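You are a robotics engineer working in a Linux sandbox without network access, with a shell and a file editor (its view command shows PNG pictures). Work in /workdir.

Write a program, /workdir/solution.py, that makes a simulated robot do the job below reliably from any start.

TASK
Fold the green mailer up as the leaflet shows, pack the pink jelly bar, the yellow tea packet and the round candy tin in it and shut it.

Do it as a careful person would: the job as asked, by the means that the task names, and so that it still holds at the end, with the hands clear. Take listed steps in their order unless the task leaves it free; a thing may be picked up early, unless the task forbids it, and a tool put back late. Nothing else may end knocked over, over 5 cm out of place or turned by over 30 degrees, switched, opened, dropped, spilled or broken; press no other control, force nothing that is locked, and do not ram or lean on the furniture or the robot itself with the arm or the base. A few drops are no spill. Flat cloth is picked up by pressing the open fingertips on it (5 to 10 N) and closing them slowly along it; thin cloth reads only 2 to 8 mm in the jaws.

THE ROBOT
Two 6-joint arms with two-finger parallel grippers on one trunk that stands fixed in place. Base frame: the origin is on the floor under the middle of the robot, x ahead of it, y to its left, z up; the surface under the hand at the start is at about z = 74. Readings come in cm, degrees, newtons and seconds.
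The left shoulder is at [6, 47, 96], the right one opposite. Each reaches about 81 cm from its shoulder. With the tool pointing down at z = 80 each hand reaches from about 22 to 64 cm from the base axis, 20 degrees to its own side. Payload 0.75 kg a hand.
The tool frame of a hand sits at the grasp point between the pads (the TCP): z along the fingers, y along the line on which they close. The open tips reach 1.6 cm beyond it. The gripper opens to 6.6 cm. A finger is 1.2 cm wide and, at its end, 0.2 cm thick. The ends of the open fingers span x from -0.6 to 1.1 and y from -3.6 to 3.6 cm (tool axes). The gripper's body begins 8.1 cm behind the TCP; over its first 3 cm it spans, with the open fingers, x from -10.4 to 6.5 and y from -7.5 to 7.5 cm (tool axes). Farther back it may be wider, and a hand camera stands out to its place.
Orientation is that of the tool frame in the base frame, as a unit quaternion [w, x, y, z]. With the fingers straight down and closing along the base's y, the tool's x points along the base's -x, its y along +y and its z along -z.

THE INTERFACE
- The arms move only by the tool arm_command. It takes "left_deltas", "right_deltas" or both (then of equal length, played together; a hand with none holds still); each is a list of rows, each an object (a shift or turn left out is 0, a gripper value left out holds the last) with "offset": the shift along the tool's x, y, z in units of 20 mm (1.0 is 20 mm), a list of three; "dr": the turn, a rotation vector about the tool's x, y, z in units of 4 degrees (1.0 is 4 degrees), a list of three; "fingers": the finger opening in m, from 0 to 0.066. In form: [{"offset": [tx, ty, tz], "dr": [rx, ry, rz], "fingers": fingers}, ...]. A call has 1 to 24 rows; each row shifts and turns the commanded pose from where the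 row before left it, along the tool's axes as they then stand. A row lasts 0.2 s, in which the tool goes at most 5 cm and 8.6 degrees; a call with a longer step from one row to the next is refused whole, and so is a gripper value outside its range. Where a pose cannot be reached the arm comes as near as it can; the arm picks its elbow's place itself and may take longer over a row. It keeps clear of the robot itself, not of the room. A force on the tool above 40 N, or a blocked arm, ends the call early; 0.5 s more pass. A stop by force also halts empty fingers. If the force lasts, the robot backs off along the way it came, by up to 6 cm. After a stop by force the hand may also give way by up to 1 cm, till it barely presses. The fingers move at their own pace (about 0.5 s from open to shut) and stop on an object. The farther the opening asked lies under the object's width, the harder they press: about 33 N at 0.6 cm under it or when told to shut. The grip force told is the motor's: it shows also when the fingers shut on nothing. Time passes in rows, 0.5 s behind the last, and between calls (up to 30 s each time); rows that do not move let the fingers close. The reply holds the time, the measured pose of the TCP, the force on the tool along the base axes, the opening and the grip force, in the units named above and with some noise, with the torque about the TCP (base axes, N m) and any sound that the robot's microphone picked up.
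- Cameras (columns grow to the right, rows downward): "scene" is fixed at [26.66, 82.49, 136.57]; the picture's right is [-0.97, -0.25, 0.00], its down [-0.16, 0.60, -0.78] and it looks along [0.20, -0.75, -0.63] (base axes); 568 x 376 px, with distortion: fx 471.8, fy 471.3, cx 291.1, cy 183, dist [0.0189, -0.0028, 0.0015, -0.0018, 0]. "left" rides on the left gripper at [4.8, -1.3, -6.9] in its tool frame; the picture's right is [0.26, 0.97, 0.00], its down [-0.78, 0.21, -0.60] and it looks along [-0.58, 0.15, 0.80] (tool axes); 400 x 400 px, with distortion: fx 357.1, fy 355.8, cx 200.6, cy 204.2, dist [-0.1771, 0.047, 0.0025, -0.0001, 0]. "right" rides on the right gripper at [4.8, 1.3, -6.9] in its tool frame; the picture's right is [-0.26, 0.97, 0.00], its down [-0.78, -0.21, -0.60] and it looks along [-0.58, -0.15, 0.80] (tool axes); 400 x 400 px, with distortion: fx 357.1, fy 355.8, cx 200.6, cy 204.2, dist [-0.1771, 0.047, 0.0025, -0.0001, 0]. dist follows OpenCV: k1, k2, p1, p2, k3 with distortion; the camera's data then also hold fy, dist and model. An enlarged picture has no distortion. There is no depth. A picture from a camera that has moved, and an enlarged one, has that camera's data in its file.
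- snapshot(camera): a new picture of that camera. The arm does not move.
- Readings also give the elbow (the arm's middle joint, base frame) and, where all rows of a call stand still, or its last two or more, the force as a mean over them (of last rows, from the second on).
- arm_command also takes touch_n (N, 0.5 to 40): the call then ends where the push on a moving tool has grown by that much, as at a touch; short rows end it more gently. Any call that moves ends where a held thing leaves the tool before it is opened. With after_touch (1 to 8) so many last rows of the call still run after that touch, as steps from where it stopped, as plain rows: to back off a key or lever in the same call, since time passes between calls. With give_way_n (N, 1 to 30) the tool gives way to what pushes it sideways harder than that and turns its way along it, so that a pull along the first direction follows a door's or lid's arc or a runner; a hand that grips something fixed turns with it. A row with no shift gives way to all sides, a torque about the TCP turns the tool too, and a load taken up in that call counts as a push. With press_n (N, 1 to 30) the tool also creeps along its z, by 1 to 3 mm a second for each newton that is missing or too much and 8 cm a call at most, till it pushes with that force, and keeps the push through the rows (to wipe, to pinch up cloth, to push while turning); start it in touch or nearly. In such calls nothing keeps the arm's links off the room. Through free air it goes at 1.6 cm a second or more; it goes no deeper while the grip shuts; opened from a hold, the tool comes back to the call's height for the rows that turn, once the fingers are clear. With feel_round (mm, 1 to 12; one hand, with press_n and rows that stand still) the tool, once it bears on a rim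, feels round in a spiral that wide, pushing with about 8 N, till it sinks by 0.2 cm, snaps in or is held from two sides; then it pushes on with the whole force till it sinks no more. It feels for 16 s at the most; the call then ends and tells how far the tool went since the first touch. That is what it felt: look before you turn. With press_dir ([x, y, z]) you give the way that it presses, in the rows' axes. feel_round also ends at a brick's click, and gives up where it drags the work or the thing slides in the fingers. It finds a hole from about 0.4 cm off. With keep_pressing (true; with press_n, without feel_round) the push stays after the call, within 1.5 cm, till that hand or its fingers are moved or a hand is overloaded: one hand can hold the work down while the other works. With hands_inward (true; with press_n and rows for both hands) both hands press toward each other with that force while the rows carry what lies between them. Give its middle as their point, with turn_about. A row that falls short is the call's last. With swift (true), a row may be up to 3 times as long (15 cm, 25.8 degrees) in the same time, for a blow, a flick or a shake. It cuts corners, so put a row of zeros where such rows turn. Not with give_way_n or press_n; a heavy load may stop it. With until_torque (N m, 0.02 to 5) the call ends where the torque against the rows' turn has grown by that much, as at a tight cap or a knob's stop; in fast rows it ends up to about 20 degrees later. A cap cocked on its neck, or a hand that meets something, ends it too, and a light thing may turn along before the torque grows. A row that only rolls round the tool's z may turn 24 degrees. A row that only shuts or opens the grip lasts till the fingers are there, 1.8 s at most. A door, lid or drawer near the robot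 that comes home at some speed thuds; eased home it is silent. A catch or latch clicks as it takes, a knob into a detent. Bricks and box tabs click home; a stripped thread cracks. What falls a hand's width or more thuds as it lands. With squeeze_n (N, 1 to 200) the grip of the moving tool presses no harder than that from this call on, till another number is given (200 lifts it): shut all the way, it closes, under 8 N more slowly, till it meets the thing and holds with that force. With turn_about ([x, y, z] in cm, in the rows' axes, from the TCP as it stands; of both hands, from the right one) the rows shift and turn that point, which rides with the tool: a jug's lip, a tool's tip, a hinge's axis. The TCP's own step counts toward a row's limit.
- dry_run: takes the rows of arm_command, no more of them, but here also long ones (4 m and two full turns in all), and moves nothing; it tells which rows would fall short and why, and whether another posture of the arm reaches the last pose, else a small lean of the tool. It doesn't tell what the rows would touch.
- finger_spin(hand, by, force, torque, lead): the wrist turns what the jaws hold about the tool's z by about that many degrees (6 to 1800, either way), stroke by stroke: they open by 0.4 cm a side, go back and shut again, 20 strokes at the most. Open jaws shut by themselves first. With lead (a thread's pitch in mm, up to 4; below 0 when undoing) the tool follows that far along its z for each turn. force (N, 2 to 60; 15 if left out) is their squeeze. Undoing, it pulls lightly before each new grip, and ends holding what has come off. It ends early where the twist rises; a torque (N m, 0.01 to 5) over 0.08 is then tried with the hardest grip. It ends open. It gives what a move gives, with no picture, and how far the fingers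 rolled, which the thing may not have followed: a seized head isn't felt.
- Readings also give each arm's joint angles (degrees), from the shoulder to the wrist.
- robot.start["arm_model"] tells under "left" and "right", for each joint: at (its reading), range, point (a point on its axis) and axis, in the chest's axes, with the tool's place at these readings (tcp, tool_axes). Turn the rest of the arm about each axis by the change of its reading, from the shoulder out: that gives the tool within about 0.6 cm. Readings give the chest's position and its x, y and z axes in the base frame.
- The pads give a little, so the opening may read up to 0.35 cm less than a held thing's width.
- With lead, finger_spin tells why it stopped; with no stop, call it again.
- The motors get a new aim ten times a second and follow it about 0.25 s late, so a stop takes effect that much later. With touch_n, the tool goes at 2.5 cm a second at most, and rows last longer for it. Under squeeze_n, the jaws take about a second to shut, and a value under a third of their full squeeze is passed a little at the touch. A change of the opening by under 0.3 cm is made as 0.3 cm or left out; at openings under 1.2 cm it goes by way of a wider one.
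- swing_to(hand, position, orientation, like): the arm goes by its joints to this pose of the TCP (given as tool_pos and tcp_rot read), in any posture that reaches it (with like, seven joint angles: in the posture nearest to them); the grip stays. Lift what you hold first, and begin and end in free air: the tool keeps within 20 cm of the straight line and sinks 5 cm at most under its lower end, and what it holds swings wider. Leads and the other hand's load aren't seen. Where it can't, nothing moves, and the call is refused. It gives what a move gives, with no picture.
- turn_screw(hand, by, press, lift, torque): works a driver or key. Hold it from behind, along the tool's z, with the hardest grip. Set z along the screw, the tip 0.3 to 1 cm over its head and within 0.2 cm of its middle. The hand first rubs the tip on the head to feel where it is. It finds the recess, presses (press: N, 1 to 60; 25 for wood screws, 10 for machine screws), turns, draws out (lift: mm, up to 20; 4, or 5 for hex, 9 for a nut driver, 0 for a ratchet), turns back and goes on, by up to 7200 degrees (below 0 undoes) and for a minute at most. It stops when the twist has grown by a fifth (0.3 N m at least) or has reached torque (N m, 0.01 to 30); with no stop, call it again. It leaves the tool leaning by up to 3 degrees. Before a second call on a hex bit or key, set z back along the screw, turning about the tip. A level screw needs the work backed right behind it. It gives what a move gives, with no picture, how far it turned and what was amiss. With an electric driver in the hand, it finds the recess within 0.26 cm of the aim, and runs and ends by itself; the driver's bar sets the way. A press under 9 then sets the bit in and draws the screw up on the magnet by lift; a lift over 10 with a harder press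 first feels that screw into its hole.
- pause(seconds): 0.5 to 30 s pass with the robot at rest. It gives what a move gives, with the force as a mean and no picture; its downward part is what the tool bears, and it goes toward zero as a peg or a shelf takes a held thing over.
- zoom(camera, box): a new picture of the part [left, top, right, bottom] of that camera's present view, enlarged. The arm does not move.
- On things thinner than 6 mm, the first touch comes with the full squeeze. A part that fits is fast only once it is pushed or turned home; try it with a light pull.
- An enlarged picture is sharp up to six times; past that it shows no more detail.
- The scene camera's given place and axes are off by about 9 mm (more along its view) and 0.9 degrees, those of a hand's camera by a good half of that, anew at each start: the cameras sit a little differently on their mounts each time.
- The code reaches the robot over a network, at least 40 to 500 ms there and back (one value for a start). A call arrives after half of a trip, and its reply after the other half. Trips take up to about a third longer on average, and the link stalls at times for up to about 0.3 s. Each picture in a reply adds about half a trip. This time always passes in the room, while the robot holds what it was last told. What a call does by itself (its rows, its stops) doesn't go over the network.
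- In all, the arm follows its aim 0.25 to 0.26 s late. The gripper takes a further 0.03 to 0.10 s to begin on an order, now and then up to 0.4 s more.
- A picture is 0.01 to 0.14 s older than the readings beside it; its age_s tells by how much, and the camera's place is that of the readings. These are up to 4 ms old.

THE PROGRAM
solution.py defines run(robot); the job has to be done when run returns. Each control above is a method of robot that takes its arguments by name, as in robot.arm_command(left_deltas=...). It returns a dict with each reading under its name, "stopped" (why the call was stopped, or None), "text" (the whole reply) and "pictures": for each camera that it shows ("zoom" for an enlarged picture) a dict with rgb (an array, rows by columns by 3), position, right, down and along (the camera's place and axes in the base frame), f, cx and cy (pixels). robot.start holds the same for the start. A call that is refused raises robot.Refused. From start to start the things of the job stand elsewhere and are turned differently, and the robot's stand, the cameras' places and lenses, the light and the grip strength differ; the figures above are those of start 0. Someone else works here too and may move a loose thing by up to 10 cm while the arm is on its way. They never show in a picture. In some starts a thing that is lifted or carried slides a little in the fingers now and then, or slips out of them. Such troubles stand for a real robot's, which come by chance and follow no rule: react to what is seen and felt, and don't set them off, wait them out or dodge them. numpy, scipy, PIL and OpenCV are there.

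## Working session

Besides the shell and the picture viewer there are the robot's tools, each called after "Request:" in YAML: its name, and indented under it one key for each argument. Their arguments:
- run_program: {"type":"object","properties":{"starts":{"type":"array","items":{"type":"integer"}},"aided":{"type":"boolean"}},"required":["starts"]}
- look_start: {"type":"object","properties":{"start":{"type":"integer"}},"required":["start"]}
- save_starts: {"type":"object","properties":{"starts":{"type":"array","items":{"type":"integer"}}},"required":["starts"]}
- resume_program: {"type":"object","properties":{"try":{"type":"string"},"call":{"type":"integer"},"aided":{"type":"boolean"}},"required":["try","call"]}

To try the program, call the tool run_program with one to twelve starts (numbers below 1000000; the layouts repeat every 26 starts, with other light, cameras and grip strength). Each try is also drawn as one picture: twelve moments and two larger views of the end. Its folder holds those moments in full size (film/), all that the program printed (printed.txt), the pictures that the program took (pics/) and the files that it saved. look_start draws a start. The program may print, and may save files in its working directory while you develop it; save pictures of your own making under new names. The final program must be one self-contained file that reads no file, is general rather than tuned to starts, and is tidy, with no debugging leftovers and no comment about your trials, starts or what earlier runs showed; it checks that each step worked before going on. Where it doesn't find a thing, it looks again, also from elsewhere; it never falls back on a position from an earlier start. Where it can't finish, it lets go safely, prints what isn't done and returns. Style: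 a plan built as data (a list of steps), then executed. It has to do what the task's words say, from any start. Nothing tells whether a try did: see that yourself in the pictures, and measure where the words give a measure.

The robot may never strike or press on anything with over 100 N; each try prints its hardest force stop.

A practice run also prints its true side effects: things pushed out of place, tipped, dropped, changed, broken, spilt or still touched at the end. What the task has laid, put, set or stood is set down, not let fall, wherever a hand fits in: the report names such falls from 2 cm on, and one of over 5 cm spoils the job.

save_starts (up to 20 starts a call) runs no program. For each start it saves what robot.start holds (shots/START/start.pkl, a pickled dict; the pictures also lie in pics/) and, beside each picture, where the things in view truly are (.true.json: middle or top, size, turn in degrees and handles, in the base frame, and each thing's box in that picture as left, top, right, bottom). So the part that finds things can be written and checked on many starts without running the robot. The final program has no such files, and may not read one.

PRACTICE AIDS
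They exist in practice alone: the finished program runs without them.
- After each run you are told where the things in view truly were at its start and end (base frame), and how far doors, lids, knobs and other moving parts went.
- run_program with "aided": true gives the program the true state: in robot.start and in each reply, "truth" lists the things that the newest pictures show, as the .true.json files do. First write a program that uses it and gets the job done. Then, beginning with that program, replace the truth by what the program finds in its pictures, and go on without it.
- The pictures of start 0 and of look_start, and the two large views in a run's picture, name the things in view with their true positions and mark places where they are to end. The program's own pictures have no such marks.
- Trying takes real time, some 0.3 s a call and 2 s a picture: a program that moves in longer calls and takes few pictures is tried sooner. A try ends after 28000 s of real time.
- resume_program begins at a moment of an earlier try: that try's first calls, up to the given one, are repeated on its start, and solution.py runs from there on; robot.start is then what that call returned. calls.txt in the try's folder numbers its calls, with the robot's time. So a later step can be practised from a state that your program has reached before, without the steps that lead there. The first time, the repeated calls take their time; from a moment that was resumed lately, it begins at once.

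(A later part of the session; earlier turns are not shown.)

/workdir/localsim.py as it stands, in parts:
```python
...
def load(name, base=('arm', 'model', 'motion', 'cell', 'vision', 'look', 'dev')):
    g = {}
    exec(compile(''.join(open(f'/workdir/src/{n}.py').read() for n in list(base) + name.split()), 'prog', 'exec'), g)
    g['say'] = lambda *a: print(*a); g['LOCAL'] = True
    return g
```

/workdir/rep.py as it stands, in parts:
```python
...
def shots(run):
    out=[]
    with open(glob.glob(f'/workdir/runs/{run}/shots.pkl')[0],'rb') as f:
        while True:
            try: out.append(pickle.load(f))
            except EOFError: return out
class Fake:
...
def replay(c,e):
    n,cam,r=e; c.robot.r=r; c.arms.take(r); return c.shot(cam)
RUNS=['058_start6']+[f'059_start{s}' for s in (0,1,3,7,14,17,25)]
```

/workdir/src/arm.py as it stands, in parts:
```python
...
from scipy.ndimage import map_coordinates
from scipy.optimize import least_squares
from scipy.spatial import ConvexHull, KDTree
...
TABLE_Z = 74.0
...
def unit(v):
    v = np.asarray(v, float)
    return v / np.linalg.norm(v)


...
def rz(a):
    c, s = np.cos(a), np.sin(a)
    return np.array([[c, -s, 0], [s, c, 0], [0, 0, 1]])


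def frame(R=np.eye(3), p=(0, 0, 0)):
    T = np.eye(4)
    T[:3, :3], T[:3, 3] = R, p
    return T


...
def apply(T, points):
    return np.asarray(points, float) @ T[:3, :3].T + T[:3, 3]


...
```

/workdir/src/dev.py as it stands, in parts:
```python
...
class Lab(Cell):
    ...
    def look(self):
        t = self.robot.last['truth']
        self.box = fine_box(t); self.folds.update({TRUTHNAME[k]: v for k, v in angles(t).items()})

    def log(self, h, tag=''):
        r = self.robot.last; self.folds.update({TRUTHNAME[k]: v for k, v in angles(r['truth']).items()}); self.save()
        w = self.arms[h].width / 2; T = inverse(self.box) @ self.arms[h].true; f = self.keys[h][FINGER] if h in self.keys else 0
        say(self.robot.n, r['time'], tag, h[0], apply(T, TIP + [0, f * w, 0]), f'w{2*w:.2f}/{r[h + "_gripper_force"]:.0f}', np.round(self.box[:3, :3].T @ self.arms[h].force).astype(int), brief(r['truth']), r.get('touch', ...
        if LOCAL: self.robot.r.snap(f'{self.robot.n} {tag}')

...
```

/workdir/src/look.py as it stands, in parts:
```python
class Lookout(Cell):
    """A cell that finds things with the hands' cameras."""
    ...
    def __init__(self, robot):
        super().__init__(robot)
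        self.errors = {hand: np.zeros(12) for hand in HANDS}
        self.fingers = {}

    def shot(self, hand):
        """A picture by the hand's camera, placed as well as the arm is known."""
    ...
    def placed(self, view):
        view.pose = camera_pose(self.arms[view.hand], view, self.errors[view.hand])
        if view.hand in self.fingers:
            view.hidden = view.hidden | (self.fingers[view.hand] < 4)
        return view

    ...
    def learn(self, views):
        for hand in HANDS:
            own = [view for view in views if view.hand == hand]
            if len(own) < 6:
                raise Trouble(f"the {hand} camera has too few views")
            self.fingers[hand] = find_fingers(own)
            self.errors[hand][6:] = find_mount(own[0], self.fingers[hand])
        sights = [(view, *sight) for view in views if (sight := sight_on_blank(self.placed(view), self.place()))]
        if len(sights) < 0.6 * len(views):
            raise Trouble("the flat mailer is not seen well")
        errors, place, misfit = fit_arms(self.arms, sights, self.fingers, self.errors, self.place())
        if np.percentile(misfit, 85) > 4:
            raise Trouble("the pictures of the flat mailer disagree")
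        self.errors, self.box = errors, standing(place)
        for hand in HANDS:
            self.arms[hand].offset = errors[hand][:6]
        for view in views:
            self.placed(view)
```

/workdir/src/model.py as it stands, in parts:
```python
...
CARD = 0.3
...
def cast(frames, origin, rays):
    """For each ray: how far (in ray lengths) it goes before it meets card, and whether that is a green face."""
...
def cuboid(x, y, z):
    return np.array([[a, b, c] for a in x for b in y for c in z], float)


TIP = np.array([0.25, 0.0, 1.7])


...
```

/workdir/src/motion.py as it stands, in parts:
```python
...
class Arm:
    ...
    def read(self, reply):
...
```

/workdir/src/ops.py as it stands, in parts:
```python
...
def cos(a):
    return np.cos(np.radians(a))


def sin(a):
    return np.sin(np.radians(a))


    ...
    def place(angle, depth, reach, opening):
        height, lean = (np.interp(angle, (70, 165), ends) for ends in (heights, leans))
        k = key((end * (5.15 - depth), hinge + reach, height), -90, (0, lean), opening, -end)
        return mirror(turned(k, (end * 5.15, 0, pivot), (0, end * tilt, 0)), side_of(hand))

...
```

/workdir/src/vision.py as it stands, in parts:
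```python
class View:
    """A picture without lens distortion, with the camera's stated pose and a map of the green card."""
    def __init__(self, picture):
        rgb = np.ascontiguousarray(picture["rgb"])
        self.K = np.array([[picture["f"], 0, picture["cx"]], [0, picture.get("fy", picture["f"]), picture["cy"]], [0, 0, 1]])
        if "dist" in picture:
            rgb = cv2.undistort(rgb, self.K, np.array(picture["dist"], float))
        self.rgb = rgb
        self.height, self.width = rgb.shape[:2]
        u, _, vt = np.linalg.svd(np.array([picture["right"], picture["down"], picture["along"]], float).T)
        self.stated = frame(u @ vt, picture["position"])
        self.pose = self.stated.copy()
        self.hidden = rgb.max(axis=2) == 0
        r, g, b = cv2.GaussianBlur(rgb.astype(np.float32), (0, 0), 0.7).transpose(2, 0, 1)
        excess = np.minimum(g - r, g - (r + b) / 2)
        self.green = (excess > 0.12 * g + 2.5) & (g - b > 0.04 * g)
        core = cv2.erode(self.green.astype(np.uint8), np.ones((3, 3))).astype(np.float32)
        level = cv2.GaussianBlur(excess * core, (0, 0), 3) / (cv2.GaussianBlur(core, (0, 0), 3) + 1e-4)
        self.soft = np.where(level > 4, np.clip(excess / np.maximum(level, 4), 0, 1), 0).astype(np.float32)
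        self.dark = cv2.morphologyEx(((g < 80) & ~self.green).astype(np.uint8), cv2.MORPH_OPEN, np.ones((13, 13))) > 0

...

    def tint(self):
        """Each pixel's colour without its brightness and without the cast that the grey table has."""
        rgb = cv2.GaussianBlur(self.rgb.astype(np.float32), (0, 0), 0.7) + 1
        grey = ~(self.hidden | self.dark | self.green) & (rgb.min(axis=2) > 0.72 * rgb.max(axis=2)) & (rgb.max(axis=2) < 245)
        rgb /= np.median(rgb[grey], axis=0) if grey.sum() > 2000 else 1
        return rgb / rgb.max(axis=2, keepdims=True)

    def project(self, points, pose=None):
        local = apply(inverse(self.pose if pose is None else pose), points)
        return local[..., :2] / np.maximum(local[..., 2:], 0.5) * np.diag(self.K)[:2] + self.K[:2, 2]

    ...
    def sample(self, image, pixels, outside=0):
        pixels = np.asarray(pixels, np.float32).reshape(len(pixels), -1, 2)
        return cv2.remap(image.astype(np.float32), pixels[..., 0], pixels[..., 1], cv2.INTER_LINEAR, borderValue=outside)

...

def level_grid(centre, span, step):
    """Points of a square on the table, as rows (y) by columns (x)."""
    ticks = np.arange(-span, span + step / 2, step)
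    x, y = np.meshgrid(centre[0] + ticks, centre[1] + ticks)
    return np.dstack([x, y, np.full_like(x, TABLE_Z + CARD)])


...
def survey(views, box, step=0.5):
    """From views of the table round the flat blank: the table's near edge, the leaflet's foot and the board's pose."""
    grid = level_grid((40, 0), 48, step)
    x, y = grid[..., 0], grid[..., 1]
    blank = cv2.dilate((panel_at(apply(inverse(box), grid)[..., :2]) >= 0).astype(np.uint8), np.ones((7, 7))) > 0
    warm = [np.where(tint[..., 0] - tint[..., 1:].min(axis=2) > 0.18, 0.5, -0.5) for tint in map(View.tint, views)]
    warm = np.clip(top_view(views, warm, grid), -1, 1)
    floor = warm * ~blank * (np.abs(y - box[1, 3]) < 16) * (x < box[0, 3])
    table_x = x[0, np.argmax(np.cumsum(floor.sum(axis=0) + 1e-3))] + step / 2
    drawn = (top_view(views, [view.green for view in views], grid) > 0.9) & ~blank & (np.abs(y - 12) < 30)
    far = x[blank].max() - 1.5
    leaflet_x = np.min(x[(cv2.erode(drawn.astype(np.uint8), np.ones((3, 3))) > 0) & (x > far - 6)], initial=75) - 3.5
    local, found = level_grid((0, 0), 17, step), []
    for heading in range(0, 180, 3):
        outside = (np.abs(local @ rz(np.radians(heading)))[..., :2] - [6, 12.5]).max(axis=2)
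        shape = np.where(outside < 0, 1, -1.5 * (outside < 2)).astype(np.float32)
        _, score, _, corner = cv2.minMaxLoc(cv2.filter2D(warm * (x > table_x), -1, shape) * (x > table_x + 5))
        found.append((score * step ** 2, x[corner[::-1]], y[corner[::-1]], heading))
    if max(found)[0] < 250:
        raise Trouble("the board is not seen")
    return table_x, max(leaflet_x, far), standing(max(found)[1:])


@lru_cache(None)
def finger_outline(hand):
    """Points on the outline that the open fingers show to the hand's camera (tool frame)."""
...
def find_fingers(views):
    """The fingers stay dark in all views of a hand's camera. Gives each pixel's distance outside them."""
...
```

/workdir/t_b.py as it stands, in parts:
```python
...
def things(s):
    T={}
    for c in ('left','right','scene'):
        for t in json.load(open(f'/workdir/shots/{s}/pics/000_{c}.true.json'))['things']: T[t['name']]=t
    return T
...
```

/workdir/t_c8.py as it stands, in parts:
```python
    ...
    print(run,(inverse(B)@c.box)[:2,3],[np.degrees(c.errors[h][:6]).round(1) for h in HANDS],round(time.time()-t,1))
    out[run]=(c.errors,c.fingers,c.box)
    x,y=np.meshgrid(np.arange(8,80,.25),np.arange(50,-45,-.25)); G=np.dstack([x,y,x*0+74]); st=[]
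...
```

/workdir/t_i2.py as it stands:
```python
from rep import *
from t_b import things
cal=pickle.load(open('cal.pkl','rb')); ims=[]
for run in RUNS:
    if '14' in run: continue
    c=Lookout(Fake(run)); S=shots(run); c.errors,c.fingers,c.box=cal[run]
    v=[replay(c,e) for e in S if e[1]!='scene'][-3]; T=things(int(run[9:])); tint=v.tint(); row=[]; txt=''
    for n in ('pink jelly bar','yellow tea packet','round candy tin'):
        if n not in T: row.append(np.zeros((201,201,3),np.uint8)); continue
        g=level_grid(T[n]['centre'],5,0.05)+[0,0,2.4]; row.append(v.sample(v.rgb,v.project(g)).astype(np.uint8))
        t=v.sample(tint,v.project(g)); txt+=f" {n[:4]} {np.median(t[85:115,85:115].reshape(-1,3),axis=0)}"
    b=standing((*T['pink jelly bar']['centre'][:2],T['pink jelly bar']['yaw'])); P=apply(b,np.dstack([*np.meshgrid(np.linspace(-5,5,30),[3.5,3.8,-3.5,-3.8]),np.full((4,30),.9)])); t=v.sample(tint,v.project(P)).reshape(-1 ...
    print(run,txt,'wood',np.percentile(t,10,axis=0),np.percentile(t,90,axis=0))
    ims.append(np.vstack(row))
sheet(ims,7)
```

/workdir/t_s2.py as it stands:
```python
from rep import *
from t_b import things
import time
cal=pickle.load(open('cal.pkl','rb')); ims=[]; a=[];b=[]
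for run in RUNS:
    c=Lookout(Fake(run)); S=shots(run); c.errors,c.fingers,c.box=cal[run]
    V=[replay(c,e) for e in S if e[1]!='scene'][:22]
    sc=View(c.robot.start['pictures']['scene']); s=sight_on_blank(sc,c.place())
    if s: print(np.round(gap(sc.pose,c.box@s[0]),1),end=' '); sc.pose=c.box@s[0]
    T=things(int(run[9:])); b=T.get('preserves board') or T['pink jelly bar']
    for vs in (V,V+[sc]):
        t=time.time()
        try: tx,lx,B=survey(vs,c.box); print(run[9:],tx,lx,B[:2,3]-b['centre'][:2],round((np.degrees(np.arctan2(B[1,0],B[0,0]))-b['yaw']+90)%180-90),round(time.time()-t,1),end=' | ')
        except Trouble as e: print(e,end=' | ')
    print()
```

View /workdir/v/a.png

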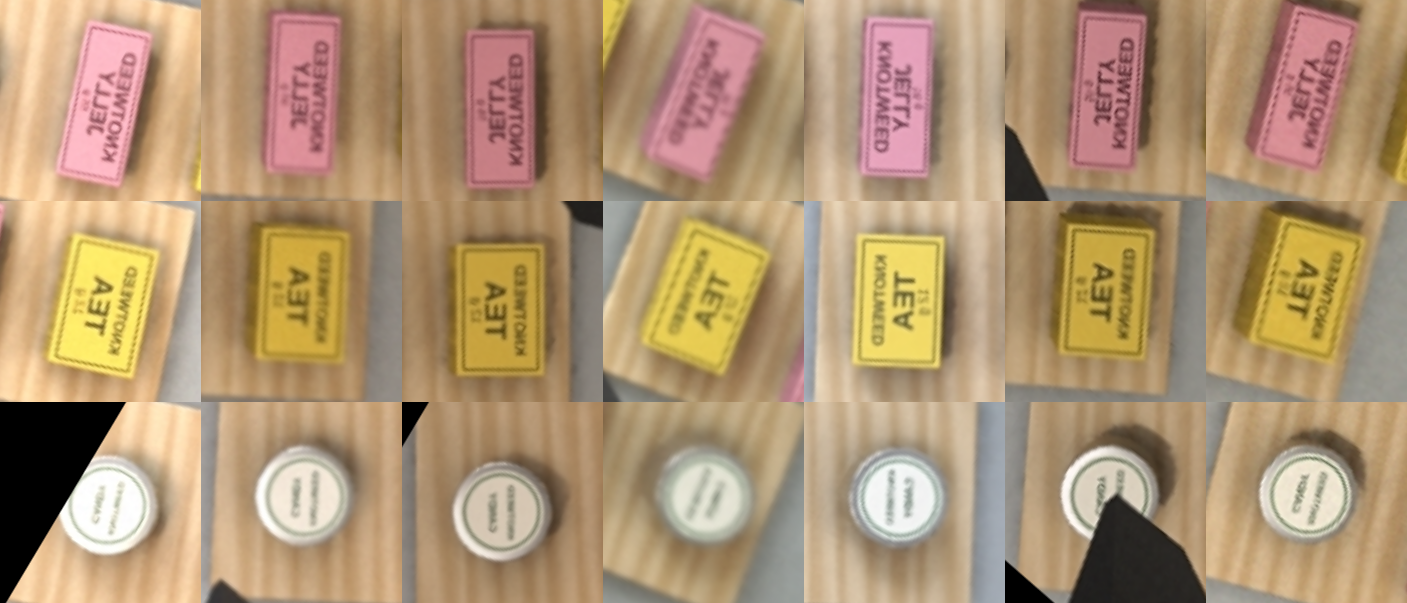

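```bash
cd /workdir; python - <<'E'
p='src/model.py'; s=open(p).read()
s=s.replace('''TIP = np.array([0.25, 0.0, 1.7])
''','''ITEMS = {"jelly bar": (8.0, 3.4, 1.8), "tea packet": (6.6, 4.4, 1.8), "candy tin": (5.0, 5.0, 1.8)}
BOARD = (12.0, 25.0, 0.9)


def block(size):
    return cuboid(*np.outer(size[:2], (-0.5, 0.5)), (0, size[2]))


TIP = np.array([0.25, 0.0, 1.7])
''')
open(p,'w').write(s)

p='src/vision.py'; s=open(p).read()
a=s.index('    def tint(self)'); b=s.index('    def project(')
s=s[:a]+'''    def find_cast(self):
        """The colour that the grey table has in this picture."""
        rgb = self.rgb + 1.0
        grey = ~(self.hidden | self.dark | self.green) & (rgb.min(axis=2) > 0.75 * rgb.max(axis=2)) & (rgb.max(axis=2) < 245)
        return unit(np.median(rgb[grey], axis=0) if grey.sum() > 2000 else np.ones(3))

    def tint(self):
        """Red, green and blue of each pixel, without its brightness and the camera's cast."""
        rgb = (cv2.GaussianBlur(self.rgb.astype(np.float32), (0, 0), 0.7) + 1) / self.cast
        return (rgb / rgb.max(axis=2, keepdims=True)).transpose(2, 0, 1)

'''+s[b:]
s=s.replace('''        self.hidden = rgb.max(axis=2) == 0
''','''        self.hidden = rgb.max(axis=2) == 0
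        self.cast = np.ones(3)
''')
s=s.replace("warm = [np.where(tint[..., 0] - tint[..., 1:].min(axis=2) > 0.18, 0.5, -0.5) for tint in map(View.tint, views)]","warm = [np.where(r - np.minimum(g, b) > 0.18, 0.5, -0.5) for r, g, b in map(View.tint, views)]")
s=s.replace("- [6, 12.5]).max(axis=2)","- np.array(BOARD[:2]) / 2).max(axis=2)")
s=s.replace('''def level_grid(centre, span, step):
    """Points of a square on the table, as rows (y) by columns (x)."""''','''def level_grid(centre, span, step, z=TABLE_Z + CARD):
    """Points of a level square, as rows (y) by columns (x)."""''').replace("np.full_like(x, TABLE_Z + CARD)","np.full_like(x, z)")
s=s.replace('''@lru_cache(None)
def finger_outline''','''def find_packet(view, name, near, span, level):
    """The pose of the pink or the yellow packet that stands on this level, or None."""
    size = np.array(ITEMS[name])
    r, g, b = view.tint()
    coloured = (r - g > 0.18) & (b - g > -0.05) if name == "jelly bar" else (g - b > 0.34) & (r > 0.97) & (g > 0.72)
    coloured = cv2.morphologyEx(coloured.astype(np.uint8), cv2.MORPH_CLOSE, np.ones((7, 7))) > 0
    evidence = np.where(view.hidden, 0, np.where(coloured, 1, view.dark - 1.0)).astype(np.float32)
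    grid, local = level_grid(near, span, 0.3, level + 1.2), level_grid((0, 0), 4.8, 0.3)
    top, found = view.sample(evidence, view.project(grid)), []
    for heading in range(0, 180, 10):
        shape = (np.abs(local @ rz(np.radians(heading)))[..., :2] < size[:2] / 2).all(axis=2).astype(np.float32)
        _, score, _, corner = cv2.minMaxLoc(cv2.filter2D(top, -1, shape / shape.sum(), borderType=cv2.BORDER_CONSTANT))
        found.append((score, *grid[corner[::-1]][:2], heading))

    def pose(place):
        return frame(rz(np.radians(place[2])), (*place[:2], level))

    def misfit(place):
        outline = cv2.convexHull(np.round(8 * view.project(apply(pose(place), block(size)))).astype(np.int32))
        mask = cv2.fillConvexPoly(np.zeros(evidence.shape, np.uint8), outline, 255, cv2.LINE_AA, 3)
        return -np.vdot(mask.astype(np.float32), evidence)

    score, *place = max(found)
    if score < 0.35:
        return None
    simplex = place + np.vstack([np.zeros(3), np.diag([0.5, 0.5, 8])])
    return pose(minimize(misfit, place, method="Nelder-Mead", options={"initial_simplex": simplex, "maxfev": 90}).x)


def find_tin(view, near, span, level, step=0.1):
    """The pose of the tin that stands on this level, known by the dark ring on its pale lid, or None."""
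    grid = level_grid(near, span, step, level + ITEMS["candy tin"][2])
    pixels = view.project(grid)
    light = np.log(cv2.GaussianBlur(view.sample(view.rgb[..., 0], pixels), (0, 0), 0.7) + 5)
    pale = view.sample((view.tint().min(axis=0) > 0.8) & ~view.hidden & ~view.dark, pixels)

    def round_about(image, radius):
        return np.array([cv2.warpAffine(image, np.array([[1, 0, radius / step * np.cos(a)], [0, 1, radius / step * np.sin(a)]]),
                                        image.shape) for a in np.arange(20) * np.pi / 10])

    contrast = 0.6 * round_about(light, 1.5) + 0.4 * round_about(light, 2.08) - round_about(light, 1.82)
    score = np.mean(np.clip(contrast, -0.1, 0.15) * round_about(pale, 1.5), axis=0)
    _, best, _, corner = cv2.minMaxLoc(cv2.GaussianBlur(score, (0, 0), 0.7))
    return frame(p=(*grid[corner[::-1]][:2], level)) if best > 0.04 else None


def find_item(view, name, near, span, level):
    return find_tin(view, near, span, level) if name == "candy tin" else find_packet(view, name, near, span, level)


@lru_cache(None)
def finger_outline''')
open(p,'w').write(s)
p='src/arm.py'; s=open(p).read()
s=s.replace("import least_squares","import least_squares, minimize"); open(p,'w').write(s)
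p='src/look.py'; s=open(p).read()
s=s.replace('''        self.fingers = {}
''','''        self.fingers = {}
        self.casts = {}
''').replace('''            view.hidden = view.hidden | (self.fingers[view.hand] < 4)
''','''            view.hidden, view.cast = view.hidden | (self.fingers[view.hand] < 4), self.casts[view.hand]
''').replace('''            self.fingers[hand] = find_fingers(own)
''','''            self.fingers[hand] = find_fingers(own)
            self.casts[hand] = np.median([view.find_cast() for view in own], axis=0)
''')
open(p,'w').write(s)
E
sed -i 's/out\[run\]=(c.errors,c.fingers,c.box)/out[run]=(c.errors,c.fingers,c.box,c.casts)/' t_c8.py; python t_c8.py >/dev/null
sed -i 's/c.errors,c.fingers,c.box=cal/c.errors,c.fingers,c.box,c.casts=cal/' t_s2.py t_i2.py
cat > t_i3.py <<'E'
from rep import *
from t_b import things
import time
cal=pickle.load(open('cal.pkl','rb')); ims=[]
for run in RUNS:
    c=Lookout(Fake(run)); S=shots(run); c.errors,c.fingers,c.box,c.casts=cal[run]
    V=[replay(c,e) for e in S if e[1]!='scene']; T=things(int(run[9:])); txt=''
    for n,tn in zip(ITEMS,('pink jelly bar','yellow tea packet','round candy tin')):
        for v in (V[-3],V[-2],V[-1]):
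            t=time.time(); P=find_item(v,n,(43,-20),22,74.9)
            if P is None: txt+=' -'; continue
            txt+=f" {P[:2,3]-T[tn]['centre'][:2]}" + (f"{(np.degrees(np.arctan2(P[1,0],P[0,0]))-T[tn]['yaw']+90)%180-90:.0f}" if n!='candy tin' else '')
        txt+=f' ({time.time()-t:.2f})|'
    print(run[9:],txt)
E
python t_i3.py
```

```text
6  [0.2  0.15]0 [ 0.26 -0.77]-2 - (0.04)| [0.22 0.29]-0 [0.39 0.01]3 - (0.04)| [31.  26.1] [26.3 26.1] - (0.11)|
0  [ 0.16 -0.25]-0 [-0.09 -0.76]5 - (0.04)| [ 0.16 -0.24]-0 [-0.22 -0.31]5 - (0.04)| [ 0.2 -0.3] [-9.3 15.3] [-8.7 15.3] (0.10)|
1  [-0.04  0.47]-1 [-0.21  1.15]4 - (0.04)| [-0.   0.4]-0 [ 0.02 -0.14]7 - (0.04)| [0.  0.5] [-10.1  21.6] - (0.10)|
3  [ 0.21 -0.17]0 [ 0.07 -0.42]-0 - (0.04)| [ 0.2  -0.05]0 [-0.11 -0.15]-6 - (0.04)| [ 0.2 -0.2] [-29.9 -14.5] [-29.3   6.9] (0.12)|
7  [-0.29 -0.18]-2 [-0.3  -0.84]2 - (0.04)| [-0.23  0.01]-2 - - (0.04)| [-0.2 -0.2] [-24.6 -14. ] [-23.8  22. ] (0.11)|
14  - [ 1.03 -0.81]10 - (0.04)| - [ 1.74 -0.37]29 - (0.04)| [-26.8  30. ] [-28.5  -5.7] [-25.7  30. ] (0.10)|
17  [ 0.17 -0.47]-2 [-0.1  -0.78]2 - (0.04)| [ 0.18 -0.46]-2 [-0.16 -0.46]3 - (0.04)| [ 0.2 -0.4] [-8.4 10.4] [-7.8 10.4] (0.10)|
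25  [ 0.22 -0.48]-1 [-0.25 -1.09]2 - (0.04)| [ 0.15 -0.58]-1 [-0.33 -0.65]3 - (0.04)| [ 0.1 -0.4] [ 9.4 14.3] [-9.7 14.3] (0.10)|
```

```bash
cd /workdir; python - <<'E'
p='src/vision.py'; s=open(p).read()
s=s.replace('''    score = np.mean(np.clip(contrast, -0.1, 0.15) * round_about(pale, 1.5), axis=0)
''','''    score = np.mean(np.clip(contrast, -0.1, 0.12) * round_about(pale, 1.5) * round_about(pale, 2.2), axis=0)
''').replace("if best > 0.04 else None","if best > 0.04 and not print(round(best,3),end=' ') else print(-round(best,3),end=' ')")
open(p,'w').write(s)
E
python t_i3.py | sed 's/\]-*[0-9]* \[[^|]*|//; s/\]-*[0-9]* \[[^|]*|//'
```

```text
0.07 -0.037 -0.002 6  [0.2  0.15 [0.22 0.29 [0.4 0.2] - - (0.11)|
0.091 0.041 -0.01 0  [ 0.16 -0.25 [ 0.16 -0.24 [ 0.2 -0.3] [ -9.3 -10.6] - (0.10)|
0.099 -0.034 -0.004 1  [-0.04  0.47 [-0.   0.4 [0.  0.5] - - (0.08)|
0.052 0.05 -0.008 3  [ 0.21 -0.17 [ 0.2  -0.05 [ 0.1 -0.3] [-29.9 -14.5] - (0.08)|
0.087 0.044 -0.005 7  [-0.29 -0.18 [-0.23  0.01]-2 - - (0.03)| [-0.2 -0.2
-0.017 0.046 -0.006 14  - [ 1.03 -0.81]10 - (0.03)| - [ 1.74 -0.37]29 - (0.03)| - [-28.5  -5.7] - (0.08)|
0.074 -0.035 -0.007 17  [ 0.17 -0.47 [ 0.18 -0.46 [ 0.2 -0.4] - - (0.08)|
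0.098 -0.029 -0.01 25  [ 0.22 -0.48 [ 0.15 -0.58 [ 0.1 -0.4] - - (0.10)|
```

```bash
cd /workdir; python - <<'E'
p='src/vision.py'; s=open(p).read()
s=s.replace('''    score = np.mean(np.clip(contrast, -0.1, 0.12) * round_about(pale, 1.5) * round_about(pale, 2.2), axis=0)
''','''    lettered = cv2.blur(np.abs(light - cv2.blur(light, (7, 7))), (17, 17)) > 0.018
    score = np.sort(contrast * round_about(pale, 1.5) * round_about(pale, 2.2), axis=0)[5:11].mean(axis=0) * lettered
''').replace("best > 0.04 and","best > 0.025 and")
open(p,'w').write(s)
E
python t_i3.py | sed 's/\]-*[0-9]* \[[^|]*|//; s/\]-*[0-9]* \[[^|]*|//'
```

```text
0.065 -0.004 -0.0 6  [0.2  0.15 [0.22 0.29 [0.4 0.2] - - (0.14)|
0.092 -0.019 -0.0 0  [ 0.16 -0.25 [ 0.16 -0.24 [ 0.2 -0.3] - - (0.15)|
0.126 -0.002 -0.0 1  [-0.04  0.47 [-0.   0.4 [-0.1  0.5] - - (0.13)|
0.047 -0.024 -0.0 3  [ 0.21 -0.17 [ 0.2  -0.05 [ 0.2 -0.3] - - (0.15)|
0.09 -0.017 -0.0 7  [-0.29 -0.18 [-0.23  0.01]-2 - - (0.04)| [-0.2 -0.2] - - (0.14)|
-0.0 -0.005 -0.0 14  - [ 1.03 -0.81]10 - (0.04)| - [ 1.74 -0.37]29 - (0.04)| - - - (0.13)|
0.103 0.026 -0.0 17  [ 0.17 -0.47 [ 0.18 -0.46 [ 0.2 -0.4] [ 0.  -0.2] - (0.16)|
0.136 -0.017 -0.0 25  [ 0.22 -0.48 [ 0.15 -0.58 [ 0.1 -0.4] - - (0.14)|
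```

```bash
cd /workdir && ls && wc -l src/*.py && cat mk.sh
```

```text
cal.pkl
devlib.py
f.sh
g.sh
l.sh
lg.sh
loc.py
localsim.py
mk.sh
mont.py
old
pics
rect.py
rep.py
runs
shots
solution.py
src
start0
t_b.py
t_c3.py
t_c4.py
t_c5.py
t_c6.py
t_c7.py
t_c8.py
t_cal.py
t_cal2.py
t_f1.py
t_f2.py
t_i1.py
t_i2.py
t_i3.py
t_l1.py
t_l2.py
t_l3.py
t_l4.py
t_lay.py
t_r3.py
t_r4.py
t_room.py
t_room2.py
t_s1.py
t_s2.py
t_slot.py
t_top.py
v
   128 src/arm.py
   312 src/cell.py
   178 src/dev.py
    52 src/ident.py
     5 src/kin0.py
    72 src/look.py
   151 src/model.py
   186 src/motion.py
   294 src/ops.py
   334 src/vision.py
    43 src/x_1.py
    44 src/x_10.py
     8 src/x_11.py
    16 src/x_12.py
    13 src/x_13.py
    14 src/x_14.py
    12 src/x_15.py
    27 src/x_16.py
    16 src/x_17.py
    20 src/x_18.py
    12 src/x_19.py
    42 src/x_2.py
    21 src/x_20.py
    14 src/x_21.py
    26 src/x_22.py
     5 src/x_23.py
    22 src/x_24.py
    11 src/x_25.py
    24 src/x_26.py
    14 src/x_27.py
    38 src/x_3.py
    49 src/x_30.py
    43 src/x_4.py
    22 src/x_5.py
    16 src/x_6.py
    10 src/x_7.py
    25 src/x_8.py
    14 src/x_9.py
    44 src/x_cal.py
  2377 total
#!/bin/bash
cd /workdir/src; cat arm.py model.py motion.py cell.py vision.py look.py dev.py $1 > ../solution.py
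```

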